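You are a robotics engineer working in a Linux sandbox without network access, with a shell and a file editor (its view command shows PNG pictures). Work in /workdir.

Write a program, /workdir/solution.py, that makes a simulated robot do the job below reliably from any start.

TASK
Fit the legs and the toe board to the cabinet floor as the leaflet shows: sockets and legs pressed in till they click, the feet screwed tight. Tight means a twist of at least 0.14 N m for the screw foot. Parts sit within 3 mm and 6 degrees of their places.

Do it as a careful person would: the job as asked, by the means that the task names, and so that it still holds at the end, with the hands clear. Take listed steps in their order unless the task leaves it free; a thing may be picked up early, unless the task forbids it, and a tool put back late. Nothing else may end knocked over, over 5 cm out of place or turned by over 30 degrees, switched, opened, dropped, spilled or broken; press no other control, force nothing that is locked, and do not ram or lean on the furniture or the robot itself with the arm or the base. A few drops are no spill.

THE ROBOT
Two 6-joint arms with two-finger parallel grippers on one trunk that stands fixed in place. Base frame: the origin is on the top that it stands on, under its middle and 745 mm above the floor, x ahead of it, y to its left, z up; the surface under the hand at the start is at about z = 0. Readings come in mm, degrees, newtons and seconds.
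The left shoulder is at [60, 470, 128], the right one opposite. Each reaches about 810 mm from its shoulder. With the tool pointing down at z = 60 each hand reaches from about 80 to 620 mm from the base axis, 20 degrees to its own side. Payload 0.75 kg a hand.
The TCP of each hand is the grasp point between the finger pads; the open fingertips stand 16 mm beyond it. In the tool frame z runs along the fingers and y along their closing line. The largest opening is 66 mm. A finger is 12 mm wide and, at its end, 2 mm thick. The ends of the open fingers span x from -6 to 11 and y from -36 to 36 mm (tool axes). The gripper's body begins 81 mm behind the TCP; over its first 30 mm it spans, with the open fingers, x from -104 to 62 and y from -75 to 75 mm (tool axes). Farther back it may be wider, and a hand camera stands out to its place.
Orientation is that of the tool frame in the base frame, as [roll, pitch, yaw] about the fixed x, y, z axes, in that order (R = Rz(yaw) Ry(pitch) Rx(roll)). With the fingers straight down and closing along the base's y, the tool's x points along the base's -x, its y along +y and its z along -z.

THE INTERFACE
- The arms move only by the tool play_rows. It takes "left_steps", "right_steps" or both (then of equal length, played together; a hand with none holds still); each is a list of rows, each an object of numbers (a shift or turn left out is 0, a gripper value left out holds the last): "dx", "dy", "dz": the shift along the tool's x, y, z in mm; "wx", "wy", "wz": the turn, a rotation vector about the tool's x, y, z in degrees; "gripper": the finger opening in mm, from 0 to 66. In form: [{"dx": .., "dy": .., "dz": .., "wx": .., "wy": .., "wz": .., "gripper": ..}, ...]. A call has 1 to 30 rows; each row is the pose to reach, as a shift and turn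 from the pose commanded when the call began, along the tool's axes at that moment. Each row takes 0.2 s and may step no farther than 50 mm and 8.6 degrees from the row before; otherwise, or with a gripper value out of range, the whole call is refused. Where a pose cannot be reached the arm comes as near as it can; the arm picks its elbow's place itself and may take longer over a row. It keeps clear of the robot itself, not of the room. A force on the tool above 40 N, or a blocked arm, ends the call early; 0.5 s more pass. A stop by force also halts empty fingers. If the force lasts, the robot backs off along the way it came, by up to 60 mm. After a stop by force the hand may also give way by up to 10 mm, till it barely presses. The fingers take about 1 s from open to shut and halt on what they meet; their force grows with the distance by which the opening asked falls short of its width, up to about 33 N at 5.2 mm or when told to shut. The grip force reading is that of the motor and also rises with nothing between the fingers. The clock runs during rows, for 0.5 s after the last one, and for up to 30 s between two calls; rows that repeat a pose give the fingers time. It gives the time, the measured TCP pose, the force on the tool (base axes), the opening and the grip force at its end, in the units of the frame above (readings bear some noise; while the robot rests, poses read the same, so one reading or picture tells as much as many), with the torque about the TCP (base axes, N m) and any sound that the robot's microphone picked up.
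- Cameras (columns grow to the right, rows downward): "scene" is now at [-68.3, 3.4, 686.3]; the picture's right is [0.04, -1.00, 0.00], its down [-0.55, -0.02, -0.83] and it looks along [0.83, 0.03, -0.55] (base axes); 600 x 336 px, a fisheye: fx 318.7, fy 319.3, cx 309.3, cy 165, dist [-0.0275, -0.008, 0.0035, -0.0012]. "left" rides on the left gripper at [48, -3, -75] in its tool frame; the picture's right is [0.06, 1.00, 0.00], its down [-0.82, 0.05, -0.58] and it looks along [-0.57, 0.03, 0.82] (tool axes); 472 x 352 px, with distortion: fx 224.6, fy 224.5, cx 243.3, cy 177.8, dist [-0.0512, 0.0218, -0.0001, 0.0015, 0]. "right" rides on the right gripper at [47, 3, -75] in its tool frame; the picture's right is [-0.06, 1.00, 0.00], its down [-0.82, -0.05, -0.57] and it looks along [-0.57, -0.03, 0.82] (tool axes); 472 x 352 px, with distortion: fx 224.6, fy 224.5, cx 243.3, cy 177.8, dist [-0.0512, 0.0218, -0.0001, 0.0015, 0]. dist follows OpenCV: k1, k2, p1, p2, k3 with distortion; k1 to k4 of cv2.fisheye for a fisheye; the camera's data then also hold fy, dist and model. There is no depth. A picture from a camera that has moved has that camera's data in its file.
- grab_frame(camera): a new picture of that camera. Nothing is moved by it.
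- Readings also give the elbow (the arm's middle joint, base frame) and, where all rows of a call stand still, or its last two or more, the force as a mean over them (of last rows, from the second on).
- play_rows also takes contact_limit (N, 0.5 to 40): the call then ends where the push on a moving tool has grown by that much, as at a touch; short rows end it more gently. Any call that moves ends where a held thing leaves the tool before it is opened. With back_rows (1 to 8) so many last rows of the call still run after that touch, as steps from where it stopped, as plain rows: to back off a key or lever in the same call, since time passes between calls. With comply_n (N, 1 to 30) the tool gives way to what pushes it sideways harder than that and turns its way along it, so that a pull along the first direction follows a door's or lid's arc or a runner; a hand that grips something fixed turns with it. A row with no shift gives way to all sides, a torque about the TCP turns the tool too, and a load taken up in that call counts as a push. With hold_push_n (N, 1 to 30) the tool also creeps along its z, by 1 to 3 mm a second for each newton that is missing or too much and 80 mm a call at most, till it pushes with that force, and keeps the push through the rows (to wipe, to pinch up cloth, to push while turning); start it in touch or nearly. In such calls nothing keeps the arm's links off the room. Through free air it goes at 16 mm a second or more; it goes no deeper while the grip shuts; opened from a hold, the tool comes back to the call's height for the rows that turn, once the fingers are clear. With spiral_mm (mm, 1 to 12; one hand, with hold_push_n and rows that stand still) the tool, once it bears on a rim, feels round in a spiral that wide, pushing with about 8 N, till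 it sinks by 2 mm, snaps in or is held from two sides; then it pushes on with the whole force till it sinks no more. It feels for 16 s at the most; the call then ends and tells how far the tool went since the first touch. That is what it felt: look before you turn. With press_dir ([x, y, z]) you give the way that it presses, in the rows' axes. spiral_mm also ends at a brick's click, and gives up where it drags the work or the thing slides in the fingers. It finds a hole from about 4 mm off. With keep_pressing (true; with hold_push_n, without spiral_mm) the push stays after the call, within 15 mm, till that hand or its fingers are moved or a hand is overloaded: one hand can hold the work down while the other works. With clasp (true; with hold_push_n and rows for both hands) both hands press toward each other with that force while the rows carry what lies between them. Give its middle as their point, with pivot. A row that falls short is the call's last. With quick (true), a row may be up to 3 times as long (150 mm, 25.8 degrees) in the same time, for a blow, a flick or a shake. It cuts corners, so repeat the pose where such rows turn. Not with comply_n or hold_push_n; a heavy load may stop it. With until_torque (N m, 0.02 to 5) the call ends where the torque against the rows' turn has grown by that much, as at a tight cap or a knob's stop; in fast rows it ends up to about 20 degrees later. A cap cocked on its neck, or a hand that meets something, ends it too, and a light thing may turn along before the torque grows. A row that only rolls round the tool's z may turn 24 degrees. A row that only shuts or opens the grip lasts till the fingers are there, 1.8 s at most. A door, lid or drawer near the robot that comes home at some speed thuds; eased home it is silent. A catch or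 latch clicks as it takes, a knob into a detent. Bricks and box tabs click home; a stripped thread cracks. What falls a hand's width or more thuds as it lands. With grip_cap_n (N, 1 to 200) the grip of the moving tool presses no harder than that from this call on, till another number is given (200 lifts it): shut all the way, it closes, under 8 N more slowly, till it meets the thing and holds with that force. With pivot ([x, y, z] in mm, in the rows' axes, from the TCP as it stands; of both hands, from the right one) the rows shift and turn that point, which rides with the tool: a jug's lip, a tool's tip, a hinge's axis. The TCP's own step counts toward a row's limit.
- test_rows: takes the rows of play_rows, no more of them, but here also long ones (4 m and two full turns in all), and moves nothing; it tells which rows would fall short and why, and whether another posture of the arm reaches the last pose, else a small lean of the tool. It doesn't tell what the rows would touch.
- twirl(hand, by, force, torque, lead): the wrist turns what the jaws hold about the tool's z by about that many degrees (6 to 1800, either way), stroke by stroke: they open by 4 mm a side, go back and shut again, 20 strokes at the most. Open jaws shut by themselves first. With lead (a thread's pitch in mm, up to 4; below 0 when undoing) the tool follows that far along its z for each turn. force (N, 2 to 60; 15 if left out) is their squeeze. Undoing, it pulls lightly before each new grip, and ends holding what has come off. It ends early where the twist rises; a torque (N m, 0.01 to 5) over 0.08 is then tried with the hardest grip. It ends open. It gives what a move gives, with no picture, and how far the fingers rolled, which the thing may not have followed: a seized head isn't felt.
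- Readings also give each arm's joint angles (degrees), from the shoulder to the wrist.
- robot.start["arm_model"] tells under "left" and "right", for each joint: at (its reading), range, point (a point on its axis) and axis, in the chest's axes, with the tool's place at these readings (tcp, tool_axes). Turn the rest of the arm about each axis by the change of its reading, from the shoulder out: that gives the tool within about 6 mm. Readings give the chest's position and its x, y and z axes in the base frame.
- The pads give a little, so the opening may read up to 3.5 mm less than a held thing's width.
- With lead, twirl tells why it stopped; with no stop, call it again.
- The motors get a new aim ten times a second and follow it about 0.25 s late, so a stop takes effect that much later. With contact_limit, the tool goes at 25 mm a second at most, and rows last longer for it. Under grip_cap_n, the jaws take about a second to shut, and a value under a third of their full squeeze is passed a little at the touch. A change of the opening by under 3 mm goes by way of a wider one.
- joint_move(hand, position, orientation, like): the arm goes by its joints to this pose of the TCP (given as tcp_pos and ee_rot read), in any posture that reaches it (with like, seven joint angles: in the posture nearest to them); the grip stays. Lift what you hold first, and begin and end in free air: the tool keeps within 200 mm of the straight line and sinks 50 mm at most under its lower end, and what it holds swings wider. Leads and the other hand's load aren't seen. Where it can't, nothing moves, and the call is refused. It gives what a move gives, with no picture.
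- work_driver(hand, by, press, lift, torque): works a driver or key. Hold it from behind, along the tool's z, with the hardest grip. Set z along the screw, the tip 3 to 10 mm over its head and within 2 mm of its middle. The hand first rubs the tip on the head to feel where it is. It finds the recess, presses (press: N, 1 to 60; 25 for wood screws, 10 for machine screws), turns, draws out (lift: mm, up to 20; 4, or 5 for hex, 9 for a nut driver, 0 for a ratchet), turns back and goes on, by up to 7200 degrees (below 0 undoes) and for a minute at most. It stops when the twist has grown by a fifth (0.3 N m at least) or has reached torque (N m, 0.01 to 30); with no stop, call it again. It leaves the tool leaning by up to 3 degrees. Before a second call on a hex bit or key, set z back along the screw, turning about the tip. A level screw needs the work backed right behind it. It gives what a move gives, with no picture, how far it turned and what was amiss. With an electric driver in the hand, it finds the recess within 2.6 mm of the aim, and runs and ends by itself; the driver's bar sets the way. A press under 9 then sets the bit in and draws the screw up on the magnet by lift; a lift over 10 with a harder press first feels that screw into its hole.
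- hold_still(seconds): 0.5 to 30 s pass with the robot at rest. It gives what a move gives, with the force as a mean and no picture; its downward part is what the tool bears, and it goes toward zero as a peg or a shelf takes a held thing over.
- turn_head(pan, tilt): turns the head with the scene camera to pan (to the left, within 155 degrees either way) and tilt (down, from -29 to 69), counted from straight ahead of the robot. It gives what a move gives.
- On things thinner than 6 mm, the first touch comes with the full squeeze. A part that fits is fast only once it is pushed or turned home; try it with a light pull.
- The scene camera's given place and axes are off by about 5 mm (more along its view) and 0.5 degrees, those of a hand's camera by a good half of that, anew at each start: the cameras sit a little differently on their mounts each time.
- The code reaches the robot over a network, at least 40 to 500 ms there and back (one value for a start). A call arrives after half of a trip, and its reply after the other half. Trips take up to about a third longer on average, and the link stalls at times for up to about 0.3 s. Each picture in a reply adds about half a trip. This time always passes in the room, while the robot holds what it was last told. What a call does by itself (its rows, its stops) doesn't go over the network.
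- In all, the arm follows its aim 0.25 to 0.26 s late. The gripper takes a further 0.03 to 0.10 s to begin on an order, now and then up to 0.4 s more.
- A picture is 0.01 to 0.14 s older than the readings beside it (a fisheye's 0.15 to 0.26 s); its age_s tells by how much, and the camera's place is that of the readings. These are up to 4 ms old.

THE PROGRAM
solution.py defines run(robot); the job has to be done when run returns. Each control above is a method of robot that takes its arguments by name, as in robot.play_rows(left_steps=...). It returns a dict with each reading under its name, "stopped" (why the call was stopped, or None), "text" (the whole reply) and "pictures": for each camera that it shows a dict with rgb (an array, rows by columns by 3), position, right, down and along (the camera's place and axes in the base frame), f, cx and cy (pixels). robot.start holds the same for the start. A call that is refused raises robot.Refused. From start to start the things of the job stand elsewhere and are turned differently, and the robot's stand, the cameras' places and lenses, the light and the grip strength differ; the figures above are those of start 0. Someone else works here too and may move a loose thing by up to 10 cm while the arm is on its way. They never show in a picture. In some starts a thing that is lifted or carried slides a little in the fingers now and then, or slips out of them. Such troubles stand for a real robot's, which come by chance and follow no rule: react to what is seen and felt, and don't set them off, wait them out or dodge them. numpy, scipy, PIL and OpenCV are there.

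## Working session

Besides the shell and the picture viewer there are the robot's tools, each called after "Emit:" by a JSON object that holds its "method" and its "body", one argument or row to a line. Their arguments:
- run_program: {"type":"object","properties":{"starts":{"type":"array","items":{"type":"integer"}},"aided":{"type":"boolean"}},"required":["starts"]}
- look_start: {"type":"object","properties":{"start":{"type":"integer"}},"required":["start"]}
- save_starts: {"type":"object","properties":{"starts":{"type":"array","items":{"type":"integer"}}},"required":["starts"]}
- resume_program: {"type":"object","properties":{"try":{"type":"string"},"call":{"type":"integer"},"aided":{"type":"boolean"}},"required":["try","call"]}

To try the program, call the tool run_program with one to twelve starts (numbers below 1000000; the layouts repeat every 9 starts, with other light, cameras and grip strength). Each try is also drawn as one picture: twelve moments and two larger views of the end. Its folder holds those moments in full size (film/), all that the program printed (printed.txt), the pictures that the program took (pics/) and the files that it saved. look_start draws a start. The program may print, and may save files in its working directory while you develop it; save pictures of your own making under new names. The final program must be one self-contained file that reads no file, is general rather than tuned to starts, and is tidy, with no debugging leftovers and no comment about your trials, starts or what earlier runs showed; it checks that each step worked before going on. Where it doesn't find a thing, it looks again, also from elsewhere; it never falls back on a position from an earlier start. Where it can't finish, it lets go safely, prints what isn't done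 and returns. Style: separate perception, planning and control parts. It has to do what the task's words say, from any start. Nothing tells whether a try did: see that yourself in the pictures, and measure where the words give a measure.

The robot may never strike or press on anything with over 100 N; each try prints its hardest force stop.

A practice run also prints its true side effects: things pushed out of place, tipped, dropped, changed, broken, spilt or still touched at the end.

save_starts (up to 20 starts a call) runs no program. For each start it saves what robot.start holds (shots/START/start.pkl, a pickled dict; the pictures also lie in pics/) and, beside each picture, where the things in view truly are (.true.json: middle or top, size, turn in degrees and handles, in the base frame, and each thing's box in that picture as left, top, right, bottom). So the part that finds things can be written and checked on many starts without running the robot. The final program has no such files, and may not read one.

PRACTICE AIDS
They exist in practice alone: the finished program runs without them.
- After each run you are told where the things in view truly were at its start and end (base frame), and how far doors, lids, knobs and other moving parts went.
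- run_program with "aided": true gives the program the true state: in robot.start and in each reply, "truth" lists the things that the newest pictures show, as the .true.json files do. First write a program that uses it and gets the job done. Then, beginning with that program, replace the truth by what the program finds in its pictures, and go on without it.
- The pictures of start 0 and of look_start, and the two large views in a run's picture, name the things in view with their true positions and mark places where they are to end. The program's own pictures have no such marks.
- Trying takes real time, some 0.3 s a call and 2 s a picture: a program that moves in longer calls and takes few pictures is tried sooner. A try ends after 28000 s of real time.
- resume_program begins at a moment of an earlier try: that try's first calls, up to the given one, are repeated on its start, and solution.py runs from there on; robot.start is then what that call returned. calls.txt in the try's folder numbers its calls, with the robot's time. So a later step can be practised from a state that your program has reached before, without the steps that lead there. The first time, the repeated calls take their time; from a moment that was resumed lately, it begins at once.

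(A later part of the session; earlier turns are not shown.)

```bash
cd /workdir; cat src/i_skills.py
```

```text
# ======================================================================================
# Control: moving about and looking
# ======================================================================================

EASEL_AREA = ((100, -500), (400, 500))
LOOSENESS = {"socket": spread(0.6, (1, 1, 0)), "leg": spread(0.6, (1.2, 1.2, 0)), "clip": spread(0.8, (1, 1, 2)),
             "foot": spread(0.8, (0.8, 0.8, 0)), "board": spread((0.8, 2, 0.4), (0.1, 0.5, 0.5))}


class Scout:
    """Moves the arms through free air, and keeps the scene up to date with the cameras."""

    def __init__(self, robot):
        self.robot, self.scene, self.parked, self.searches = robot, Scene(), set(), 0
        self.arms = {hand: Arm(robot, hand) for hand in ("right", "left")}
        self.planner = Planner(self.scene, {hand: arm.chain for hand, arm in self.arms.items()},
                               {hand: arm.camera for hand, arm in self.arms.items()})

    # ----- free moves -----

    def go(self, arm, goal, opening=None, lowest=0.0):
        if not arm.in_step:
            arm.resync()
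        load = [] if arm.load is None else [apply(arm.hold, arm.load.shape.skin)]
        width = arm.opening if opening is None else max(opening, arm.opening)
        path = self.planner.route(arm.hand, arm.q, goal, width, self.scene.things(arm.load), load, lowest)
        self.parked.discard(arm.hand)
        last = np.linspace(path[-2] if len(path) > 1 else arm.q, path[-1], 3)[1:]
        arm.follow([*path[:-1], *last], opening, rest=2)

    def park(self, arm, lowest=0.0):
        if arm.hand not in self.parked:
            azimuth = math.radians(15) * np.sign(arm.chain.shoulder[1])
            point = arm.chain.shoulder * [1, 1, 0] + rot_z(azimuth) @ [340, 0, 240]
            self.go(arm, leaning(point, azimuth, math.radians(15)), lowest=lowest)
            self.parked.add(arm.hand)

    def use(self, hand):
        """The arm of that hand, with the other one out of its way."""
        for other in self.arms.values():
            if other.hand != hand:
                self.park(other)
        return self.arms[hand]

    # ----- looking with the head -----

    def head_view(self, pan, tilt):
        self.robot.turn_head(pan=float(pan), tilt=float(np.clip(tilt, -29, 69)))
        self.robot.hold_still(seconds=0.5)
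        view = View(self.robot.grab_frame(camera="scene")["pictures"]["scene"])
        for arm in self.arms.values():
            middles, radii = arm_balls(arm.chain, arm.q, arm.opening)
            view.hide(np.vstack([middles, arm.chain.shoulder - 60 * UP]), np.r_[radii + 20, 120])
        return view

    def glance(self, pan=0.0, tilt=0.0):
        """Finds the easel in a head picture and drops the loose parts that are gone. Gives a finder for the picture."""
        scene = self.scene
        toward = scene.frame[:3, 3] - self.robot.start["pictures"]["scene"]["position"]
        view = self.head_view(math.degrees(math.atan2(toward[1], toward[0])) + pan,
                              math.degrees(math.atan2(-toward[2], np.hypot(*toward[:2]))) + 7 + tilt)
        Fit(view, scene.things(), np.diag(spread(10, 0.8) ** 2), wanted=scene.landmarks()).solve(2000)
        finder = Finder(view, scene.jig, list(scene.fitted.values()))
        scene.easels = finder.find({"easel": 1}, EASEL_AREA, [(easel.kind, easel.T) for easel in scene.easels]) or scene.easels
        scene.parts = list(scene.fitted.values()) + finder.confirmed(scene.loose())
        return finder

    def survey(self):
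        """Finds the jig, the leaflet's easel and the parts that stand as supplied."""
        scene = self.scene
        for arm in self.arms.values():
            self.park(arm, lowest=310)
        views = (self.head_view(pan, tilt) for tilt in (55, 40) for pan in (0, 30, -30))
        frame = next((T for T in map(find_panel, views) if T is not None), None)
        if frame is None:
            raise Trouble("the panel is not to be seen")
        scene.jig = jig_at(frame)
        for pan, tilt in ((0, 0), (12, 6), (-12, -6)):
            if scene.missing() or not any(easel.support > 0.6 for easel in scene.easels):
                finder = self.glance(pan, tilt)
                scene.parts += finder.find(scene.missing(), scene.work_area())

    def take_stock(self):
        """Checks the loose things from the head, and searches with the hands for those that are missing."""
        scene = self.scene
        for arm in self.arms.values():
            self.park(arm, lowest=170)
        finder = self.glance()
        spare = {kind: count + 1 for kind, count in scene.missing().items()}
        hints = finder.find(spare, scene.work_area(), scene.vacancies())
        scene.parts += [hint for hint in hints if hint.kind == "board" and hint.support > 0.6][:1]
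        for place in [hint.middle for hint in hints if hint not in scene.parts] + scene.hiding_places():
            if scene.missing():
                self.examine(place)
        self.searches += 1

    # ----- looking with a hand -----

    def calibrate(self, hand):
        """Shows the hand camera the jig from several sides, to learn where the fingers truly are."""
        arm, side = self.use(hand), np.sign(self.arms[hand].chain.shoulder[1])
        tour = [((-100, 230, 170), -15, 0), ((-80, 140, 140), 45, 8), ((10, 150, 130), -30, 32), ((-40, 50, 110), 10, 42),
                ((-60, 260, 150), 20, 15), ((40, 230, 140), 0, 30), ((-90, 180, 150), -40, 5)]
        views = []
        for point, azimuth, tilt in tour:
            point = apply(self.scene.frame, np.multiply(point, [1, side, 1]))
            azimuth = math.atan2(*(point - arm.chain.shoulder)[1::-1]) + side * math.radians(azimuth)
            goal = leaning(point, azimuth, math.radians(tilt))
            if len(views) < 4 and np.isfinite(effort(arm.chain, goal[None], OPEN, self.scene.things())[0]):
                self.go(arm, goal, OPEN, lowest=0 if views else 220)
                fit = arm.look(self.scene, draws=4000)
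                if fit.support() > 0.4:
                    views.append((fit.view, arm.opening))
                    arm.set_mount(fit_mount(views, arm.read_mount))
        if len(views) < 3:
            raise Trouble(f"the {hand} hand's camera does not recognise the jig")

    def examine(self, place):
        """Looks closely for the missing parts round a place, in each search from another side."""
        scene = self.scene
        ring = place + np.array([rot_z(angle) @ (40 * AHEAD + 10 * UP) for angle in np.arange(0, 6.2, 0.5)])
        views = self.planner.viewpoints(ring, idle=self.parked)[:3]
        if views:
            hand, tool = views[self.searches % len(views)]
            self.go(self.use(hand), tool, OPEN, lowest=130)
            view = self.arms[hand].look(scene).view
            finder = Finder(view, scene.jig, scene.easels + scene.parts)
            for part in finder.find(scene.missing(), (place[:2] - 100, place[:2] + 100), scene.vacancies()):
                propped = [shifted(turned(part.T, rot(0.12 * axis), part.middle), 3 * UP) for axis in (AHEAD, LEFT, -AHEAD, -LEFT)]
                second_opinion(Fit(view, finder.things, wanted=[part]).solve(), part, spread(4, 8), propped)
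                if part.support > 0.42:
                    part.doubt = spread(2.5, 3)
                    scene.parts.append(part)

    def spot(self, arm, part, doubt=None, starts=()):
        """Refits a part that the fingers do not hold, if need be from other starts. Tells whether it was seen."""
        before, part.doubt = part.T, part.doubt if doubt is None else doubt
        second_opinion(arm.look(self.scene, [part], 1500), part, 2.5 * part.doubt, [before, *starts])
        if part.support > SEEN:
            part.doubt = np.minimum(part.doubt, spread(1.5, 2))
        else:
            part.T = before
        return part.support > SEEN

    def expect(self, arm, part, doubt=None):
        """Refits a part. One that is loose and is not seen is given up for lost."""
        if not self.spot(arm, part, doubt) and part in self.scene.loose():
            self.scene.forget(part)
            raise Trouble(f"the {part.kind} is not to be seen at {part.p.round()}")

    def inspect(self, arm, hosts=()):
        """Refits the part in the fingers, together with those it is to go into. Tells whether it was seen."""
        part = arm.load
        part.T, part.doubt = arm.T @ arm.hold, spread(1.5, 2.5)
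        for host in hosts:
            host.doubt = LOOSENESS[host.kind]
        fit = arm.look(self.scene, [part, *hosts])
        slid = [arm.T @ turned(arm.hold, rot(angle * LEFT), PAD) for angle in np.arange(-0.6, 0.7, 0.2)]
        second_opinion(fit, part, spread(4, 5), slid)
        if part.support > SEEN:
            arm.hold = inverse(arm.T) @ part.T
        return part.support > SEEN

    def regard(self, part):
        """Goes where a hand camera has a good view of a fitted part, and refits it."""
        before, sightings = part.T, []
        dragged = [before @ pose(R=rot_z(-turn)) for turn in np.arange(0.25, 6.1, 0.25) if part.kind == "clip"]
        for hand, tool in self.planner.viewpoints(part.skin, part, self.parked)[:3]:
            self.go(self.use(hand), tool, OPEN)
            part.T = before
            self.spot(self.arms[hand], part, LOOSENESS[part.kind] * 2, dragged)
            sightings.append((part.support - 0.1 * abs(turn_to(part, before)), part.T))
            if sightings[-1][0] > 0.5:
                break
        support, part.T = max(sightings, key=lambda sighting: sighting[0], default=(0, before))
        if support <= SEEN:
            part.T = before
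            raise Trouble(f"the {part.kind} is not to be seen in its place")


# ======================================================================================
# Control: carrying, putting in and screwing
# ======================================================================================

CLICKING = ("socket", "leg")
FOOT_WIDTH = 46.0
SPINNING, TIGHTENING = 4.0, 22.0   # N down on a foot; with the harder push its leg turns along only at about 0.25 N m
SHORT_STROKE = math.radians(60)    # under the harder push, along which the pads creep
OVERTURN = np.radians([135, 255])  # the least and the most by which a foot is turned beyond its thread's expected end
FELT = 0.06                        # N m; the joints' friction hides the rest of a tight foot's twist


class Worker(Scout):
    """The skills of the hands. Each checks its outcome and raises Trouble if that is wrong."""

    # ----- taking and letting go -----

    def take_hold(self, move):
        """Goes over a part, finds it and grips it. Gives the arm."""
        arm, part, handling = self.use(move.hand), move.part, HANDLING[move.part.kind]
        for _ in range(3):
            expected = part.p.copy()
            self.go(arm, shifted(part.T @ move.grasp, handling.rise * UP), handling.opening)
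            self.expect(arm, part)
            if np.linalg.norm(part.p - expected) < 7:
                break
        goal = part.T @ move.grasp
        arm.glide(shifted(goal, 2 * UP))
        arm.settle(goal, 1.3, 1.8)
        hold = inverse(arm.T) @ part.T
        arm.shut()
        if arm.opening < EMPTY:
            raise Trouble(f"the fingers missed the {part.kind}")
        hold[1, 3] -= apply(hold @ move.grasp, PAD)[1]
        arm.load, arm.hold, arm.sounds = part, hold, []
        return arm

    def pick(self, move):
        arm = self.take_hold(move)
        arm.glide(shifted(arm.T, HANDLING[move.part.kind].rise * UP), 8, rest=0)
        return arm

    def release(self, arm):
        rise = HANDLING[arm.load.kind].rise
        arm.relax()
        T = arm.T
        arm.open()
        arm.glide(shifted(T, rise * UP), rest=2)

    def put_down(self, arm, target):
        """Sets the held part on a flat top."""
        part = arm.load
        self.go(arm, shifted(target, HOVER * UP) @ inverse(arm.hold))
        self.inspect(arm)
        goal = target @ inverse(arm.hold)
        arm.glide(shifted(goal, 4 * UP), 5)
        arm.bear(shifted(goal, -1.0 * UP), 1.0, 4)
        if part.p[2] > target[2, 3] + 1.5:
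            arm.bear(shifted(goal, -2.0 * UP), 3.0)
        rest = shifted(target, (part.p - target[:3, 3]) * [1, 1, 0])
        self.release(arm)
        part.T = rest @ TIPPING[part.kind] if part.kind in TIPPING and rest[2, 2] > 0.99 else rest
        self.expect(arm, part, resting_doubt(part.kind, part.T, 3))

    def free_hand(self, arm):
        """Sets down what a hand still holds, and draws the hand up, open."""
        part = arm.load
        if part is not None and arm.opening < EMPTY:
            self.scene.forget(part)
        elif part in self.scene.free():
            with contextlib.suppress(Trouble):
                arm.glide(shifted(arm.T, 15 * UP))
            with contextlib.suppress(Trouble):
                self.put_down(arm, self.planner.resting_place(arm.hand, part, inverse(arm.hold)))
            if arm.load is not None:
                depth = next((d for d in range(0, 400, 2) if clearance(part.skin - d * UP, 0, self.scene.things(part)) < 2), 0)
                with contextlib.suppress(Trouble):
                    arm.glide(shifted(arm.T, -depth * UP), 6)
                self.scene.forget(part)
        if arm.opening < arm.spread - 3:
            arm.load = None
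            arm.relax()
            arm.open()
        with contextlib.suppress(Trouble):
            arm.glide(shifted(arm.T, 35 * UP))

    def free_hands(self):
        for arm in self.arms.values():
            if arm.hand not in self.parked:
                self.free_hand(arm)

    # ----- putting in -----

    def hover(self, arm, T, hosts):
        self.go(arm, T @ inverse(arm.hold))
        if not self.inspect(arm, hosts):
            raise Trouble(f"the {arm.load.kind} is not to be seen in the fingers")

    def feel_in(self, arm, target, hosts):
        """Brings the held part over its seat and lowers it, a little to each side in turn, till it enters."""
        part, handling = arm.load, HANDLING[arm.load.kind]
        toward = rot_z(math.atan2(*(target[:3, 3] - arm.chain.shoulder)[1::-1]))
        for attempt, offset in enumerate([(0, 0)] * 3 + [(1.5, 0), (-1.5, 0), (0, 1.5), (0, -1.5), (2.8, 0), (-2.8, 0)]):
            if attempt in (0, 2, 5):
                self.hover(arm, shifted(target, (handling.entry + HOVER) * UP), hosts)
            goal = shifted(lined_up(target, hosts), toward @ [*offset, 0]) @ inverse(arm.hold)
            ready = shifted(goal, (handling.entry + 3) * UP)
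            arm.glide(ready, 5)
            arm.settle(ready, 0.9, 2.0, apply(arm.hold, handling.tip * UP))
            arm.bear(shifted(goal, (handling.entry - 6) * UP), 2, 4)
            if part.p[2] - target[2, 3] < handling.entry - 1.8:
                return
            arm.glide(shifted(ready, 6 * UP), 5, rest=0)
        raise Trouble(f"the {part.kind} does not go in")

    def slide_in(self, arm, target, hosts):
        """Sets the board on the channels' low outer walls and slides it to the high inner ones, where it drops in."""
        part, entry = arm.load, HANDLING["board"].entry

        def at(across, height):
            return shifted(lined_up(target, hosts), self.scene.frame[:3, :3] @ [across, 0, entry + height]) @ inverse(arm.hold)

        for inward in (4, 5.5, 3, 7):
            self.hover(arm, at(-4, 6 + HOVER) @ arm.hold, hosts)
            arm.glide(at(-4, 6), 5)
            arm.settle(at(-4, 6), 1.5, 3.0, arm.hold[:3, 3])
            arm.bear(at(-4, -1), 1)
            corners = [at(-4, -3), at(inward, -4), at(inward - 1, -11), at(0, -16)]
            arm.follow([q for a, b in zip(corners, corners[1:]) for q in arm.line(a, b, 2)], force=np.zeros(3))
            if part.p[2] - target[2, 3] < entry - 5:
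                return
            arm.glide(at(-2, 6 + HOVER), 5)
        raise Trouble("the board does not go in")

    def steer(self, arm, target):
        """Turns and shifts a held part that has entered its seat till it is right over the target."""
        start = arm.T @ arm.hold
        twist = gap(target, start) * [1, 1, 0, 1, 1, 1]
        count = 2 + int(np.linalg.norm(twist[3:]) / 0.08)
        poses = [nudged(start, twist * (i + 1) / count) @ inverse(arm.hold) for i in range(count)]
        arm.follow(arm.postures(poses), force=np.zeros(3))

    def press(self, arm, goal):
        """Presses the held part down, harder and harder till it clicks. Tells whether it did."""
        trim = np.zeros(3)
        for push in (3, 8, 14, 20, 26, 31, 34):
            clicked = arm.heard("snap", "click")
            arm.bear(shifted(goal, trim), push)
            trim -= (apply(arm.T, PAD) - apply(goal, PAD)) * [0.8, 0.8, 0]
            if clicked:
                break
        return arm.heard("snap", "click")

    def lower(self, arm, goal):
        """Slides the held part down to the goal."""
        trim, depth = np.zeros(3), max((arm.T - goal)[2, 3], 0)
        for height in np.linspace(depth, 0, 2 + int(depth / 14))[1:]:
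            arm.bear(shifted(goal, trim + height * UP), 1.0)
            trim -= (apply(arm.T, PAD) - apply(goal, PAD)) * [0.5, 0.5, 0]
        for push in (3, 6, 12):
            if (arm.T - goal)[2, 3] > 2.5:
                arm.bear(shifted(goal, trim), push)

    def bring_home(self, arm, target, hole):
        """Pushes a held part that has entered its seat to the target, lets go and looks at it."""
        part, scene, goal = arm.load, self.scene, target @ inverse(arm.hold)
        if part.kind not in CLICKING:
            self.lower(arm, goal)
        elif self.press(arm, goal):
            scene.fitted[part.kind, hole] = part
        self.release(arm)
        part.T = pose((*target[:2, 3], max(target[2, 3], part.p[2] - 2)), target[:3, :3])
        self.expect(arm, part, spread(1.5, (1.5, 1.5, 0 if part.kind in ROUND else 4)))
        if part in scene.loose() and part.p[2] - target[2, 3] > (1.8 if part.kind in CLICKING else 3):
            raise Trouble(f"the {part.kind} stands too high")
        scene.fitted[part.kind, hole] = part

    def put_in(self, arm, target, hole):
        kind = arm.load.kind
        hosts = self.scene.hosts(kind, hole)
        if kind == "board":
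            self.slide_in(arm, target, hosts)
            target = lined_up(target, hosts)
        else:
            self.feel_in(arm, target, hosts)
        self.bring_home(arm, target, hole)

    def reseat(self, part, seat, hole):
        """Grips a part that has entered its seat, and brings it home."""
        move = self.planner.nudge(part, seat)
        arm = self.take_hold(move)
        self.steer(arm, move.target)
        self.bring_home(arm, move.target, hole)

    # ----- screwing -----

    def sweep(self, arm, centre, tilt, start, end, sink=0.0, force=None):
        """Swings the tool round an upright axis through the centre, from one azimuth to another."""
        shares = np.linspace(0, 1, 2 + int(abs(end - start) / math.radians(7.8)))[1:]
        poses = [leaning(centre - sink * share * UP, start + (end - start) * share, tilt) for share in shares]
        arm.follow(arm.postures(poses), force=force)

    def stroke(self, arm, centre, tilt, start, end, push):
        """Grips the foot at the centre, turns it and opens again. Gives the twist at the end of the turn."""
        arm.settle(leaning(centre, start, tilt), 2.0, 2.5, tries=3)
        arm.shut()
        if abs(arm.opening - FOOT_WIDTH) > 5:
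            raise Trouble(f"the fingers shut to {arm.opening:.0f} mm on the foot")
        if push == TIGHTENING:
            arm.bear(leaning(centre, start, tilt), push)
        self.sweep(arm, centre, tilt, start, end, PITCH * (start - end) / (2 * math.pi), -push * UP)
        twist = arm.twist()
        arm.relax()
        arm.open()
        return twist

    def screw(self, foot, seat):
        """Spins a foot down in long strokes, then tightens it in short ones till its twist is felt twice running."""
        hand, tilt, start, end = self.planner.strokes(foot, seat)
        arm, handling = self.use(hand), HANDLING["foot"]
        down = shifted(seat, (TIGHT_SEAT - handling.seat) * UP)
        heights = [shifted(down, turns * PITCH * UP) for turns in range(4)]

        def centre():
            return apply(down, (PITCH * max(left, 0) / (2 * math.pi) + handling.pinch) * UP)

        self.go(arm, leaning(apply(seat, (handling.pinch + 22) * UP), end + 0.35, tilt), handling.opening)
        if not self.spot(arm, foot, spread(2, (1.5, 1.5, 0)), heights):
            self.scene.forget(foot)
            raise Trouble("the foot is not to be seen on its leg")
        turns = max(foot.p[2] - down[2, 3], 0) / PITCH
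        left, last_bit = (2 * math.pi * TURNS, 0.7) if turns > TURNS - 0.5 else (2 * math.pi * turns, 2.0)
        arm.glide(leaning(centre(), end + 0.35, tilt), 6)
        self.sweep(arm, centre(), tilt, end + 0.35, end)
        slack, felt = [arm.twist()], []
        while left > -OVERTURN[int(felt[-2:] != [True, True])]:
            spinning = left > last_bit + 0.2
            span = min(start - end, left - last_bit if spinning else SHORT_STROKE)
            self.sweep(arm, centre(), tilt, end, end + span)
            twist = self.stroke(arm, centre(), tilt, end + span, end, SPINNING if spinning else TIGHTENING)
            if spinning:
                slack.append(twist)
            else:
                felt.append(bool(twist > np.median(slack) + FELT))
            left -= span
        arm.glide(shifted(arm.T, 25 * UP), rest=2)
        foot.T = down
        if not self.spot(arm, foot, spread(2, (1.5, 1.5, 0)), heights) or foot.p[2] > down[2, 3] + 1.8:
            raise Trouble("the foot is not seen to be down on its leg")
        if not any(felt[-3:]):
            raise Trouble("the foot is not felt to be tight")
```

```bash
cd /workdir; cat dev/x12.py; cat dev/trace.py; cat mk.sh; cat dev/harness.py
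```

```text
def probe(arm, label):
    r = ROB[0]; r.grab_frame(camera='scene')
    c = wp(apply(arm.T, PAD))
    d = [(t['name'].split()[-1][:3], t['centre'], t['yaw'], t['tilt']) for t in r.truth if np.hypot(*(np.array(t['centre']) - c)[:2]) < 25 or 'floor' in t['name'] or 'panel' in t['name']]
    say(label, 'pad', c, 'F', arm.force, 'M', arm.moment, arm.sounds, d)
def force_at(arm, G, force):
    q = arm.postures([G])[0]
    arm.ease_to(q - arm.SAG * arm.chain.weight_torques(q) + arm.yielding(q, np.array(force, float)), 4)
def reclick(arm, G):
    arm.sounds = []
    for push in (8, 26):
        arm.bear(G, push); probe(arm, f'press only {push}')
    for h in (2, 4, 7, 11, 16):
        if arm.heard('snap'): break
        arm.relax(); force_at(arm, shifted(G, h * UP), (0, 0, 2)); probe(arm, f'lift {h}')
        for push in (3, 8, 14, 26):
            arm.bear(G, push)
            if arm.heard('snap'): break
        probe(arm, f'pressed {push}')
    arm.relax(); probe(arm, 'after reclick')
def main(robot):
    job = new_job(robot); robot.spy = 1; robot.limit = 520
    n = start_no() // 9 - 45; w = job.worker
    job.attempt(job.prepare)
    hole = 1 if n % 2 == 0 else 0
    foot = n >= 6
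    for k in ('socket', 'leg'): job.attempt(job.fit, k, hole)
    if foot: job.attempt(job.tighten, 'foot', hole)
    kind = 'foot' if foot else 'leg'
    part = job.scene.fitted[kind, hole]; seat = job.scene.seat(kind, hole)
    hand, tilt, start, end = job.planner.strokes(part, part.T)
    arm = w.use(hand); centre = apply(part.T, HANDLING[kind].pinch * UP); az = (start + end) / 2
    if tilt < 0.1 and not foot: az = 0.0
    G = leaning(centre, az, tilt)
    w.go(arm, shifted(G, 35 * UP), 60); w.spot(arm, part, spread(1, (1, 1, 0))); centre = apply(part.T, HANDLING[kind].pinch * UP); G = leaning(centre, az, tilt)
    arm.glide(G, 6); arm.settle(G, 1.3, 1.8); arm.shut(); arm.sounds = []; G = arm.T; probe(arm, f'gripped {hand} {np.degrees([tilt, az])}')
    side = 1 if hole == 0 else -1
    tests = {0: [('side', (-1, 0), 4), ('pull',)], 1: [('side', (0, -side), 4), ('twist',)], 2: [('pull',), ('side', (0, side), 20)], 3: [('twist',), ('side', (-1, 0), 20)],
             4: [('side', (0, side), 4), ('side', (-1, 0), 20)], 5: [('side', (0, -side), 20), ('pull',)]}[n % 6]
    for test in tests:
        arm.sounds = []
        try:
            if test[0] == 'pull':
                for f in (3, 5, 7, 9, 12, 16):
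                    force_at(arm, G, (0, 0, f)); probe(arm, f'pull {f}')
                    if arm.heard('pop') or arm.T[2, 3] > G[2, 3] + 8: break
            elif test[0] == 'side':
                for f in (4, 7, 10, 13, 16, 20, 24):
                    force_at(arm, G, (f * test[1][0], f * test[1][1], -test[2])); probe(arm, f'side {test} {f}')
                    if arm.heard('pop') or np.linalg.norm((arm.T - G)[:3, 3]) > 9: break
            else:
                for i, push in enumerate((2, 12, 22, 32)):
                    a, b = (az, az - 0.7) if foot or i % 2 == 0 else (az - 0.7, az)
                    if foot and i:
                        arm.relax(); arm.open(); w.sweep(arm, centre, tilt, az - 0.7, az); arm.settle(G, 1.5, 2); arm.shut()
                    arm.bear(leaning(centre, a, tilt), push)
                    w.sweep(arm, centre, tilt, a, b, 0, -push * UP); probe(arm, f'twist {push} {arm.twist():.2f}')
                    if arm.heard('pop'): break
                G = leaning(centre, b, tilt)
        except Trouble as e:
            say('trouble', e)
        popped = arm.heard('pop')
        arm.relax(); probe(arm, 'relaxed')
        if popped or arm.heard('pop'): reclick(arm, G)
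        else: arm.bear(G, 8); arm.relax()
    arm.open(); arm.glide(shifted(G, 35 * UP)); probe(arm, 'end')


# ---- tracing ----
ROB = [None]; DEPTH = [0]
def now(): return ROB[0].t
def true_of(th):
    """aided: the true origin, yaw and tilt of the part nearest to th, in the program's world"""
    r = ROB[0]; word = {'clip': 'clip', 'socket': 'socket', 'leg': 'cabinet leg', 'foot': 'foot', 'board': 'board'}.get(th.kind)
    c = [t for t in (r.truth or []) if word and word in t['name']]
    if not c or not getattr(r, 'job', None) or not r.job.scene.jig: return ''
    B = pose((520, 70, 30)) @ inverse(r.job.scene.frame); m = apply(B, th.middle)
    t = min(c, key=lambda t: np.linalg.norm(np.array(t['centre']) - m))
    return f"est-true {(m - t['centre']).round(1)} true {t['centre']} y{t['yaw']} t{t['tilt']}"
def wp(p):
    j = ROB[0].job
    return (apply(pose((520, 70, 30)) @ inverse(j.scene.frame), p) if j.scene.jig else np.asarray(p)).round(1)
def say(*a):
    with open('trace.txt', 'a') as f: f.write(f'{ROB[0].n:4d} {now():5.0f} ' + ' ' * DEPTH[0] + ' '.join(str(x) for x in a) + '\n')
def trace(cls, name, before=None, after=None):
    f = getattr(cls, name)
    def g(s, *a, **k):
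        if before: say(name, before(s, *a, **k))
        DEPTH[0] += 1
        try: r = f(s, *a, **k)
        except Trouble as e:
            DEPTH[0] -= 1
            if not getattr(e, 'told', 0): say('!!', name, type(e).__name__, e); e.told = 1
            raise
        DEPTH[0] -= 1
        if after:
            text = after(s, r, *a, **k)
            if not (isinstance(text, str) and text == ''): say(name + '>', text)
        return r
    setattr(cls, name, g)
def pd(th): return f"{th.kind} {wp(th.p)} lean {np.degrees(th.T[:2, 2]).round(1)}" + ('' if th.kind in ROUND else f" yaw {math.degrees(yaw_of(inverse(ROB[0].job.scene.frame) @ th.T)):.1f}")
def look_after(s, fit, scene, free=(), draws=0):
    shot(ROB[0], fit)
    ROB[0].log.append((ROB[0].n, 'state', {}, dict(hand=s.hand, cam=fit.view.T, tool=s.T, mount=s.mount, opening=s.opening, W=[(t.kind, t.T.copy()) for t in scene.things()], free=[scene.things().index(t) for t in free])))
    return f"{s.hand[0]} {tw(fit.state[:6]).round(1)} sup {fit.support():.2f}/{len(fit.found())} " + ' | '.join(f"{pd(t)} {fit.support(t):.2f}/{len(fit.found(t))} {true_of(t)}" for t in free)
def tool_desc(arm, T):
    d = T[:3, 3] - arm.chain.shoulder
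    return f"tilt {math.degrees(math.acos(-T[2, 2])):.0f} daz {math.degrees(wrap(math.atan2(T[1, 1], T[0, 1]) - math.pi / 2 - math.atan2(d[1], d[0]))):.0f}"
trace(Arm, 'look', None, look_after)
trace(Arm, 'settle', None, lambda s, r, goal, a, h, point=PAD, **k: (apply(s.T, point) - apply(goal, point)).round(1))
trace(Arm, 'bear', None, lambda s, r, goal, push, *a: f"{push} miss {(apply(s.T, PAD) - apply(goal, PAD)).round(1)} z {s.load.p[2] if s.load else 0:.1f} F {s.force} w {s.opening} {s.sounds}")
trace(Arm, 'resync', None, lambda s, r: s.in_step)
trace(Worker, 'take_hold', lambda s, m: f"{m.hand} cost {m.cost:.1f} {pd(m.part)} {tool_desc(s.arms[m.hand], m.part.T @ m.grasp)}", lambda s, arm, m: f"w {arm.opening} miss {(apply(arm.T, PAD) - apply(m.part.T @ m.grasp, PAD)).round(1)}")
trace(Worker, 'put_down', lambda s, arm, T: f"{wp(T[:3, 3])} z-axis {T[:3, 2].round(1)} {tool_desc(arm, T @ inverse(arm.hold))}")
trace(Worker, 'put_in', lambda s, arm, T, h: f"{wp(T[:3, 3])} {tool_desc(arm, T @ inverse(arm.hold))}")
trace(Worker, 'reseat', lambda s, part, T, h: pd(part))
trace(Worker, 'free_hand', lambda s, arm: f"{arm.hand} {arm.load and pd(arm.load)} w {arm.opening}")
trace(Worker, 'screw', lambda s, foot, seat: pd(foot))
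trace(Scout, 'regard', lambda s, part: pd(part), lambda s, r, part: f"{pd(part)} {part.support:.2f} {true_of(part)}")
trace(Scout, 'examine', lambda s, place: wp(place), lambda s, r, place: f"missing {s.scene.missing()} last {pd(s.scene.parts[-1])} {s.scene.parts[-1].support:.2f} {true_of(s.scene.parts[-1])}")
trace(Scout, 'glance', None, lambda s, r, *a: (cv2.imwrite(f'fit_{ROB[0].n:04d}.jpg', draw(r.view, Fit(r.view, s.scene.things(), wanted=s.scene.easels + s.scene.parts).solve())[:, :, ::-1]), f"easel {[(wp(e.p), round(e.support, 2)) for e in s.scene.easels]} missing {s.scene.missing()}")[1])
trace(Scout, 'survey', None, lambda s, r: f"{s.scene.frame[:3, 3].round()} missing {s.scene.missing()}")
trace(Scout, 'calibrate', None, lambda s, r, h: tw(gap(s.arms[h].mount, s.arms[h].read_mount)))
trace(Finder, 'find', None, lambda s, r, wanted, area, seats=None: '' if seats is None else [f"{pd(t)} z{t.T[2, 2]:.2f} sup {t.support:.2f}" for t in r])
_second = second_opinion
def second_opinion(fit, thing, doubt, starts):
    T = thing.T; _second(fit, thing, doubt, starts)
    if thing.T is not T: say('  second opinion', pd(thing), f'{thing.support:.2f}', true_of(thing))
def stroke_after(s, r, arm, centre, tilt, start, end, push):
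    o = f"{np.degrees([tilt, start, end, start - end]).round()} push {push} twist {r:.2f} miss {(apply(arm.T, PAD) - centre).round(1)} {arm.sounds}"
    if ROB[0].truth and getattr(ROB[0], 'spy', 0) and push > 5:
        o += stack(arm, centre)
    return o
trace(Worker, 'stroke', None, stroke_after)
trace(Worker, 'slide_in', None, lambda s, r, arm, *a: pd(arm.load))
for _v in ('fit', 'tighten', 'align'): trace(Job, _v, lambda s, k, h: f'==== {k} {h}', lambda s, r, k, h: checkpoint(ROB[0], s, f'{k} {h}') or 'ok')
def start_no(): return int(_os.getcwd().rsplit('start', 1)[1].split('_')[0])
def new_job(robot):
    ROB[0] = robot; robot.job = Job(robot); return robot.job
def resume_job(robot, fn, call=None):
    ROB[0] = robot; job = robot.job = restore(robot, '/workdir/runs/' + fn)
    if call is not None:
        robot.n = call
        for arm in job.worker.arms.values():
            arm.take(robot.start); arm.aim = arm.q.copy(); arm.in_step = False
    robot.truth = robot.start.get('truth'); robot.t = robot.start.get('time_s', 0)
    return job
def stack(arm, centre):
    r = ROB[0]; r.grab_frame(camera=arm.hand)
    d = {t['name'].split()[-1][:3]: t for t in r.truth if np.hypot(*(np.array(t['centre']) - wp(centre))[:2]) < 25}
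    y = lambda k: d[k]['yaw'] if k in d else float('nan')
    return f"leg {y('leg'):.0f} foot-leg {(y('foo') - y('leg') + 180) % 360 - 180:.0f} leg-soc {(y('leg') - y('soc') + 180) % 360 - 180:.0f} clip {y('cli'):.0f} foot {d.get('foo', {}).get('centre')}"
#!/bin/sh
# usage: mk.sh extra files...
cd /workdir && cat src/*.py dev/harness.py dev/trace.py "$@" > solution.py && python3 -c "import ast;ast.parse(open('/workdir/solution.py').read())"


# ---- development harness ----
import pickle as _pk, os as _os, sys as _sys, traceback as _tb, time as _tm
np.set_printoptions(precision=2, suppress=True, linewidth=220)
class TimeUp(Exception): pass
class Rec:
    def __init__(s, robot):
        s._r = robot; s.start = robot.start; s.Refused = robot.Refused; s.log = []; s.n = 0; s.truth = None; s.t = 0; s.job = None; s.spy = 0; s.limit = 1e9
    def __getattr__(s, name):
        if name.startswith('_'): raise AttributeError(name)
        f = getattr(s._r, name)
        def call(**k):
            if s.t > s.limit: raise TimeUp()
            s.n += 1
            r = f(**k)
            s.t = r.get('time_s', s.t)
            if 'truth' in r and r['truth']: s.truth = r['truth']
            s.log.append((s.n, name, k, {a: b for a, b in r.items() if a != 'text' or r.get('stopped') or r.get('heard')}))
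            return r
        return call
    def __getstate__(s): return {}
class _P(_pk.Pickler):
    def persistent_id(s, o):
        if isinstance(o, Rec): return 'robot'
        if isinstance(o, type) and globals().get(o.__name__) is o and o.__name__ not in ('Rotation',): return 'class:' + o.__name__
        for tab in ('SHAPES', 'JIG'):
            for k, v in globals()[tab].items():
                if o is v: return tab + ':' + k
        if o is PANEL: return 'class:PANEL'
class _U(_pk.Unpickler):
    def persistent_load(s, i):
        if i == 'robot': return s.robot
        a, b = i.split(':')
        return globals()[b] if a == 'class' else globals()[a][b]
def checkpoint(robot, obj, tag=''):
    if callable(getattr(obj, "__dict__", {}).get("prepare")): return
    with open(f'state_{robot.n}.pkl', 'wb') as f: _P(f).dump((robot.n, obj))
def restore(robot, fn):
    with open(fn, 'rb') as f:
        u = _U(f); u.robot = robot; robot.n, obj = u.load()
    return obj
def draw(v, fit, s=2, gam=0.8):
    im = cv2.resize((255 * (np.clip(v.rgb, 0, 255) / 255) ** gam).astype(np.uint8), None, fx=s, fy=s, interpolation=cv2.INTER_CUBIC)
    cs, _ = cv2.findContours(cv2.resize(v.mask.astype(np.uint8), None, fx=s, fy=s), cv2.RETR_LIST, cv2.CHAIN_APPROX_SIMPLE); cv2.drawContours(im, cs, -1, (0, 255, 255), 1)
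    for f in (fit if isinstance(fit, list) else [fit]):
        if f is None or f.edges is None or len(f.edges.owner) == 0: continue
        uv, n = f.edges.in_picture(f.view)
        for p, m in zip(uv, f.matched):
            cv2.circle(im, tuple(int(c) for c in np.round(((p + 0.5) * s - 0.5) * 16)), 20, (0, 255, 0) if m > 0.3 else (255, 0, 0), -1, cv2.LINE_AA, 4)
    return np.ascontiguousarray(im[::-1, ::-1]) if not v.fisheye else im
def shot(robot, fit, tag=''):
    cv2.imwrite(f'fit_{robot.n:04d}{tag}.jpg', draw(fit.view, fit)[:, :, ::-1], [1, 92])
def tw(t): return np.r_[t[:3], np.degrees(t[3:])].round(2)
def run(robot):
    rec = Rec(robot)
    try:
        main(rec)
    except TimeUp:
        print('time up')
    except Exception:
        print(_tb.format_exc()[-900:])
    finally:
        print('cpu', round(_tm.process_time()), 'time', rec.t, 'calls', rec.n)
        with open('log.pkl', 'wb') as f: _pk.dump(rec.log, f)
```

```bash
cd /workdir; cat src/g_plan.py
```

```text
# ======================================================================================
# Planning: what goes where, how to hold it, and which way to move
# ======================================================================================

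PAD = np.array([3.5, 0, 10.0])  # the middle of the finger pads, in tool axes
DOWNWARD = np.diag([-1.0, 1, -1])
OPEN = 66.0
# Balls along the upper arm, its knee and the forearm: (link, share of its length, radius).
LINK_BALLS = ([(0, share, 16) for share in np.arange(0.25, 0.9, 0.05)] + [(1, 0, 35), (1, 1, 35)]
              + [(2, share, 35) for share in np.arange(1, 8) / 7])


class Handling(typing.NamedTuple):
    pinch: float    # height of the pads over the part's origin
    under: float    # the same where the fingers come from below
    opening: float  # of the fingers that go round it
    rise: float     # how far the hand goes straight up from a grasp
    seat: float     # height of the origin over the panel when it is put in
    entry: float    # how much higher it is when it first touches
    tip: float      # height over the origin of what touches first
    host: str       # what it goes into


HANDLING = {
    "socket": Handling(15.5, 2, OPEN, 32, 0, PEG, -PEG, "panel"),
    "leg": Handling(45, 30, 54, 42, SOCKET_FLOOR, SOCKET_HEIGHT - SOCKET_FLOOR, 0, "socket"),
    "clip": Handling(9, 1, 62, 30, SOCKET_HEIGHT, 46, 0, "leg"),
    "foot": Handling(7.5, 1.5, 64, 34, 83, 8, -STEM, "leg"),
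    "board": Handling(62, 18, 40, 40, SOCKET_HEIGHT + CHANNEL_FLOOR, CHANNEL_LIP - CHANNEL_FLOOR, 0, "clip"),
}
TIGHT_SEAT, PITCH, TURNS = 74.5, 3.0, 3.0
HOVER = 12.0
NEAR_HOLES = (0, 1)
PLACES = {"socket": (2, 0, 3, 1), "leg": (3, 1, 2, 0), "clip": NEAR_HOLES, "foot": (3, 1, 2, 0), "board": (0,)}
WORK_AREA = ((-260, -560), (210, 530))  # round the panel, in its axes
# A clip that is stood on its channel tips over onto its ring.
TIPPING = {"clip": turned(np.eye(4), attitude(RESTS["clip"][0]), np.array([-34, 0, -CHANNEL_DROP]))}


class Scene:
    """What is known to be where. fitted holds the parts that are in, by kind and hole; trace is where one was lost."""

    def __init__(self):
        self.jig, self.easels, self.parts, self.fitted, self.trace = [], [], [], {}, None

    @property
    def frame(self):
        return self.jig[0].T

    def things(self, *left_out):
        return [thing for thing in self.jig + self.easels + self.parts if thing not in left_out]

    def landmarks(self):
        return self.jig + list(self.fitted.values())

    def loose(self):
        return [part for part in self.parts if part not in self.fitted.values()]

    def free(self):
        """The loose parts that are not half in a seat either."""
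        return [part for part in self.loose()
                if not any(half_in(part, seat) for kind, seat in self.vacancies() if kind == part.kind)]

    def missing(self):
        lacking = {kind: len(holes) - sum(part.kind == kind for part in self.parts) for kind, holes in PLACES.items()}
        return {kind: count for kind, count in lacking.items() if count > 0}

    def forget(self, part):
        self.parts, self.trace = [other for other in self.parts if other is not part], part.middle
        self.fitted = {place: other for place, other in self.fitted.items() if other is not part}

    def hosts(self, kind, hole):
        """The parts that a part goes into or over; None for those that are not in yet."""
        holes = NEAR_HOLES if kind == "board" else [hole]
        return [self.fitted.get((HANDLING[kind].host, hole)) for hole in holes if kind != "socket"]

    def seat(self, kind, hole):
        x, y = HOLES[hole]
        if kind == "board":
            x, y = x + CHANNEL_X, 0
        return self.frame @ pose((x, y, HANDLING[kind].seat))

    def vacancies(self):
        """Kinds and poses of the seats that are ready to take a part."""
        return [(kind, self.seat(kind, hole)) for kind, holes in PLACES.items() for hole in holes
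                if (kind, hole) not in self.fitted and all(self.hosts(kind, hole))]

    def work_area(self):
        corners = apply(self.frame, [(*xy, 0) for xy in itertools.product(*zip(*WORK_AREA))])[:, :2]
        return corners.min(0), corners.max(0)

    def hiding_places(self):
        """Points all over the work area, beginning where a part was last lost."""
        grid = np.array(list(itertools.product(*(np.arange(a + 70, b, 150) for a, b in zip(*self.work_area())))))
        near = self.frame[:2, 3] if self.trace is None else self.trace[:2]
        grid = np.vstack([near, grid[np.argsort(np.linalg.norm(grid - near, axis=1))]])
        return list(np.c_[grid, np.full(len(grid), self.frame[2, 3])])


def half_in(part, seat):
    """Whether a part has entered a seat, however far."""
    x, y, z = apply(inverse(seat), part.p)
    return math.hypot(x, y / 8 if part.kind == "board" else y) < 7 and z < HANDLING[part.kind].entry - 2 and lean_of(part.T) < 0.3


def turn_to(part, seat):
    """The least turn about the vertical that sets a part the way of its seat."""
    return 0.0 if part.kind in ROUND else wrap(yaw_of(seat) - yaw_of(part.T), 2 * math.pi / len(twins(part.kind)))


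def misplacement(part, seat):
    """How far a part is off its seat: mm across the panel, along it and up, and degrees about the vertical."""
    point = part.shape.middle * UP
    x, y, z = apply(inverse(seat), apply(part.T, point)) - point
    return np.array([abs(x), abs(y), max(z, 0), math.degrees(abs(turn_to(part, seat)))])


def lined_up(target, hosts):
    """A part's pose at its seat, shifted to where the mouths of its hosts truly are."""
    if len(hosts) == 2:
        left, right = (apply(inverse(target), apply(host.T, (CHANNEL_X, 0, RING))) for host in hosts)
        return target @ pose(((left[0] + right[0]) / 2, 0, 0), rot_z(math.atan((right[0] - left[0]) / (left[1] - right[1]))))
    for host in hosts:
        target = shifted(target, (apply(host.T, host.shape.high[2] * UP) - target[:3, 3]) * [1, 1, 0])
    return target


def leaning(point, azimuth, tilt):
    """The tool's pose with its pads at a point, the fingers tilted from straight down toward an azimuth."""
    return pose(point, rot_z(azimuth) @ rot([0, -tilt, 0]) @ DOWNWARD) @ pose(-PAD)


def twins(kind):
    """The turns that leave a part as it was."""
    count = 36 if kind in ROUND else 2 if kind == "board" else 1
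    return np.array([pose(R=rot_z(2 * math.pi * i / count)) for i in range(count)])


def grasps(kind):
    """Tool poses in the part's frame, one of each family of twins."""
    azimuths = {"clip": [a + b for a in (0, 180) for b in range(-40, 41, 10)], "board": [90]}.get(kind, [0])
    handling, tilts = HANDLING[kind], np.radians(np.arange(-150, 151, 6))
    found = [leaning((handling.pinch if abs(tilt) < 1.6 else handling.under) * UP, azimuth, tilt)
             for azimuth in np.radians(azimuths) for tilt in tilts]
    if kind == "clip":  # one that lies on its side is taken by the wall of its ring
        found += [pose((0, 0, RING / 2), rot([side, 0, 0])) @ leaning(17 * UP, azimuth, tilt)
                  for side in (-math.pi / 2, math.pi / 2) for azimuth in (0, math.pi) for tilt in tilts[np.abs(tilts) < 1.4]]
    return np.array(found)


def hand_balls(opening):
    """Middles, in tool axes, and radii of balls that outline the hand."""
    sections = [(16, -1.5, 8.4, 0, 2, -3), (4, -6, 11, 1, 7, 0), (-8, -10, 13, 2.5, 12, 0), (-21, -15, 16, 4, 18, 0),
                (-40, -22, 26, 6, 30, 0), (-60, -29, 26, 7, 36, 0)]
    balls = [(x, side * (opening / 2 + y), z, radius) for z, back, front, inner, outer, radius in sections
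             for x in (back, front) for y in (inner, outer) for side in (1, -1)]
    balls += [(x, y, -81, 2) for x in np.linspace(-104, 62, 6) for y in np.linspace(-75, 75, 5)]
    balls += [(x, y, -111, 2) for x in (-104, 62) for y in (-75, 0, 75)]
    balls = np.array(balls + [(50, 0, -77, 15), (0, 0, -145, 45)], float)
    return balls[:, :3], balls[:, 3]


def arm_balls(chain, q, opening, load=()):
    """Middles and radii of balls that outline the arm, the hand and a load given as points in tool axes."""
    middles, radii = hand_balls(opening)
    middles, T, joints = np.vstack([middles, *load]), chain.tool(q), chain.skeleton(q)
    hand = middles @ T[..., :3, :3].swapaxes(-1, -2) + T[..., None, :3, 3]
    links = [joints[..., i, :] + share * (joints[..., i + 1, :] - joints[..., i, :]) for i, share, _ in LINK_BALLS]
    radii = np.r_[radii, np.zeros(len(middles) - len(radii)), [radius for _, _, radius in LINK_BALLS]]
    return np.concatenate([hand, np.stack(links, -2)], -2), radii


def clearance(middles, radii, things, enough=30.0):
    """The least distance, up to enough, from each set of balls to the things."""
    points, radii = middles.reshape(-1, 3), np.broadcast_to(radii, middles.shape[:-1]).ravel()
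    room = np.full(len(points), enough)
    for thing in things:
        skin = thing.skin
        near = np.flatnonzero(points[:, 2] - radii < skin[:, 2].max() + enough)
        excess = np.maximum(skin.min(0) - points[near], points[near] - skin.max(0)).max(1)
        near = near[excess - radii[near] < enough]
        room[near] = np.minimum(room[near], thing.distance(points[near]) - radii[near])
    return room.reshape(middles.shape[:-1]).min(-1)


def ramp(value, least, ample):
    """A cost that is infinite below least (or for NaN), 1 there, and 0 from ample on."""
    return np.where(value >= least, (np.maximum(ample - value, 0) / (ample - least)) ** 2, np.inf)


def strain(chain, q):
    """How awkward postures are: near a stretched elbow, a straight wrist or the end of a joint's range."""
    _, lift, fold, twist, pitch, roll = np.moveaxis(np.degrees(q), -1, 0)
    return (ramp(fold - math.degrees(chain.bend), 20, 38) + ramp(pitch, 19, 34) + ramp(-pitch, -118, -100)
            + ramp(-lift, -66, -58) + ramp(-np.abs(twist), -130, -10) + ramp(-np.abs(roll), -165, -20))


def effort(chain, tools, opening, things, rise=0.0):
    """The cost of bringing the tool to each pose from straight above; infinite where it cannot be done."""
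    heights = np.linspace(0, rise, 3 if rise else 1)
    q = chain.solve(np.stack([pose(h * UP) @ tools for h in heights], -3))
    cost = strain(chain, q).mean(-1) + 0.6 * (1 + tools[..., 2, 2])
    possible = np.isfinite(cost)
    if possible.any():
        cost[possible] += 1.5 * ramp(clearance(*arm_balls(chain, q[possible], opening), things).min(-1), 4, 20)
    return cost


class Move(typing.NamedTuple):
    """One arm takes a part with the tool at grasp, in the part's frame, and brings it to the pose target."""
    cost: float
    hand: str
    part: Thing
    grasp: np.ndarray
    target: np.ndarray
    last: bool


class Planner:
    """Chooses hands, grasps and ways. cameras holds for each hand a view that is placed in the tool's frame."""

    REGRASP = 3.0  # the cost of setting a part down on the way

    def __init__(self, scene, chains, cameras):
        self.scene, self.chains, self.cameras = scene, chains, cameras

    def costs(self, hand, part, T, choice, seated=False):
        """For the part at T, the cost of each grasp of a choice (rows) on each of the part's twins (columns)."""
        handling = HANDLING[part.kind]
        tools = T @ twins(part.kind)[None] @ choice[:, None]
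        level = (np.abs(tools[..., 2, 1]) < 0.5) & (tools[..., 2, 2] < -0.25)
        cost = np.full(level.shape, np.inf)
        things = self.scene.things(part) + [Thing(part.kind, part.shape, T)]
        rise = handling.entry + HOVER if seated else handling.rise
        cost[level] = effort(self.chains[hand], tools[level], handling.opening, things, rise)
        return cost + 10 * tools[..., 2, 1] ** 2

    def stopovers(self, part, lying=False):
        """Poses in which the part can be set down on the panel, between the arms."""
        rests = [rest for rest in RESTS[part.kind] if 45 < abs(rest[0]) < 135] if lying else [(0, 0)]
        yaws = range(0, 360, 45) if lying else [0] if part.kind in ROUND else (-15, 0, 15, 30)
        others, poses = [thing for thing in self.scene.parts if thing is not part], []
        for x, y in ((-70, 0), (-60, -35), (-60, 35), (-15, 0), (-5, -50), (-5, 50), (35, 0)):
            for rest, yaw in itertools.product(rests, yaws):
                R = attitude(rest, math.radians(yaw))
                T = self.scene.frame @ pose((x, y, stand_height(part.kind, R)), R)
                if clearance(apply(T, part.shape.skin), 0, others) > 15:
                    poses.append(T)
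        return [] if lying and part.kind == "board" else poses

    def first_move(self, parts, seat):
        """The first move of the cheapest way to bring one of the parts to the seat, or None."""
        model, choice, turns = parts[0], grasps(parts[0].kind), twins(parts[0].kind)

        def weighed(part, T, seated=False):
            return part, T, {hand: self.costs(hand, part, T, choice, seated) for hand in self.chains}

        def best_move(sources, targets):
            moves = []
            for (part, _, here), (rest, (_, T, there)), hand in itertools.product(sources, targets, self.chains):
                cost = here[hand].min(1) + there[hand].min(1) + rest
                i = cost.argmin()
                take, leave = turns[here[hand][i].argmin()], turns[there[hand][i].argmin()]
                moves.append(Move(cost[i], hand, part, take @ choice[i], T @ leave @ inverse(take), rest == 0))
            return min(moves, key=lambda move: move.cost)

        sources, targets = [weighed(part, part.T) for part in parts], [(0, weighed(model, seat, True))]
        move = best_move(sources, targets)
        for lying, ample in ((False, self.REGRASP + 1.5), (True, 1e9), (False, 1e9)):
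            if move.cost > (1e9 if model.kind == "board" else ample):
                further = []
                for T in self.stopovers(model, lying):
                    put = weighed(model, T)
                    left = weighed(model, T @ TIPPING[model.kind]) if model.kind in TIPPING and not lying else put
                    further.append((best_move([left], targets).cost + self.REGRASP, put))
                targets += further
                move = best_move(sources, targets)
        return move if np.isfinite(move.cost) else None

    def next_move(self, kind, seat):
        """The first move toward filling a seat. Parts that lie on the panel are in the way, so they go first."""
        parts = [part for part in self.scene.free() if part.kind == kind]
        for group in ([part for part in parts if self.scene.jig[0].distance(part.skin).min() < 4], parts):
            move = self.first_move(group, seat) if group else None
            if move:
                return move
        raise Trouble(f"no {kind} can be brought to its place")

    def nudge(self, part, seat):
        """The move that brings a part that has entered its seat home, or as far round as one grip allows."""
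        choice = grasps(part.kind)
        for share in (1, 0.5, 0.25, 0):
            target = pose((*seat[:2, 3], min(seat[2, 3], part.p[2])), rot_z(yaw_of(part.T) + share * turn_to(part, seat)))
            moves = []
            for hand in self.chains:
                cost = self.costs(hand, part, part.T, choice) + self.costs(hand, part, target, choice)
                i, j = np.unravel_index(cost.argmin(), cost.shape)
                moves.append(Move(cost[i, j], hand, part, twins(part.kind)[j] @ choice[i], target, True))
            move = min(moves, key=lambda move: move.cost)
            if np.isfinite(move.cost):
                return move
        raise Trouble(f"no hand can grip the {part.kind} in its seat")

    def resting_place(self, hand, part, grasp):
        """The pose in which a held part is best set down."""
        for lying in (False, True):
            found = [(self.costs(hand, part, T, grasp[None])[0], T) for T in self.stopovers(part, lying)]
            cost, T = min(found, key=lambda option: option[0].min(), default=(np.full(1, np.inf), None))
            if np.isfinite(cost.min()):
                return T @ twins(part.kind)[cost.argmin()]
        raise Trouble(f"there is no place to set the {part.kind} down")

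    def viewpoints(self, points, subject=None, idle=()):
        """Hands and tool poses that show the points to a hand camera: the best first, each from another side."""
        middle, others, found = points.mean(0), self.scene.things(subject), []
        tools = np.array([leaning(middle, azimuth, tilt) @ pose(PAD - np.array(place))
                          for place in ((5, 0, 85), (-15, 0, 140), (-70, 0, 150))
                          for tilt in np.radians([0, 16, 32, 48]) for azimuth in np.radians(np.arange(0, 360, 30))])
        for hand, camera in self.cameras.items():
            costs = effort(self.chains[hand], tools, OPEN, self.scene.things()) + (hand in idle)
            for cost, tool in zip(costs[np.isfinite(costs)], tools[np.isfinite(costs)]):
                eye = apply(tool, camera.T[:3, 3])
                distances = np.linalg.norm(points - eye, axis=1)
                shown = camera.shows(camera.project(apply(inverse(tool), points)), 12)
                shown &= cast(others, eye, unit(points - eye))[0] > distances - 3
                found.append((cost + 7 * (1 - shown.mean()) + distances.mean() / 120, unit(eye - middle), hand, tool))
        chosen = []
        for _, side, hand, tool in sorted(found, key=lambda view: view[0]):
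            if all(side @ other < 0.93 for other, _, _ in chosen):
                chosen.append((side, hand, tool))
        return [(hand, tool) for _, hand, tool in chosen]

    def route(self, hand, start, goal, opening, things, load=(), lowest=0.0):
        """Joint readings from start to the tool pose goal: up by the shoulder as far as needed, across and down."""
        chain = self.chains[hand]
        ends = np.array([start, chain.solve(goal)])
        if not np.isfinite(ends).all():
            raise Trouble(f"the {hand} arm cannot reach {goal[:3, 3].round()}")
        places, routes = chain.tool(ends)[:, :3, 3], []
        for height in (0, 90, 110, 130, 150, 175, 200, 240, 290, 350):
            raised = ends.copy()
            raised[:, 1] -= np.maximum(max(height, lowest) - places[:, 2], 0) / np.hypot(*(places - chain.shoulder)[:, :2].T)
            path = spaced(chain, [ends[0], *raised, ends[1]], 12)
            room = clearance(*arm_balls(chain, path, opening, load), things)
            gone = 12 * np.arange(len(path))
            wanted = np.minimum(22, np.minimum(room[0] + 0.15 * gone, room[-1] + 0.15 * gone[::-1]) - 2)
            routes.append(((room - wanted).min(), room.min() - min(room[0], 3), [*raised, ends[1]]))
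            if routes[-1][0] >= 0:
                break
        _, spare, corners = max(routes, key=lambda route: min(route[0], 0))
        if spare < -1:
            raise Trouble(f"no clear way for the {hand} arm to {goal[:3, 3].round()}")
        return spaced(chain, [start, *corners], 30)

    def strokes(self, part, T):
        """The best way to turn a round part at T about its axis: the hand, its tilt and its range of azimuths."""
        azimuths, tilts = np.radians(np.arange(-180, 181, 5)), np.radians(np.arange(0, 67, 6))
        handling, ways = HANDLING[part.kind], []
        for hand, chain in self.chains.items():
            point = apply(T, handling.pinch * UP)
            toward = math.atan2(*(point - chain.shoulder)[1::-1])
            tools = np.array([[leaning(point, toward + azimuth, tilt) for azimuth in azimuths] for tilt in tilts])
            cost = effort(chain, tools, handling.opening, self.scene.things(part), 10)
            for tilt, costs in zip(tilts, cost):
                for fine, run in itertools.groupby(zip(azimuths, costs), key=lambda step: step[1] < 2.6):
                    run = np.array(list(run))
                    if fine and len(run) > 4:
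                        worth = (run[-1, 0] - run[0, 0]) / (1 + 0.3 * run[:, 1].mean())
                        ways.append((worth, hand, tilt, toward + run[-1, 0], toward + run[0, 0]))
        if not ways:
            raise Trouble(f"no hand can turn the {part.kind}")
        return max(ways)[1:]


def spaced(chain, corners, stride):
    """Postures along straight joint moves between the corners, the tool about a stride from one to the next."""
    path = []
    for a, b in zip(corners, corners[1:]):
        step = gap(chain.tool(b), chain.tool(a))
        length = max(np.linalg.norm(step[:3]), 260 * np.linalg.norm(step[3:]), 150 * np.abs(b - a).max())
        path += list(np.linspace(a, b, 1 + math.ceil(length / stride - 0.01))[1:])
    return np.array(path or corners[-1:])
```

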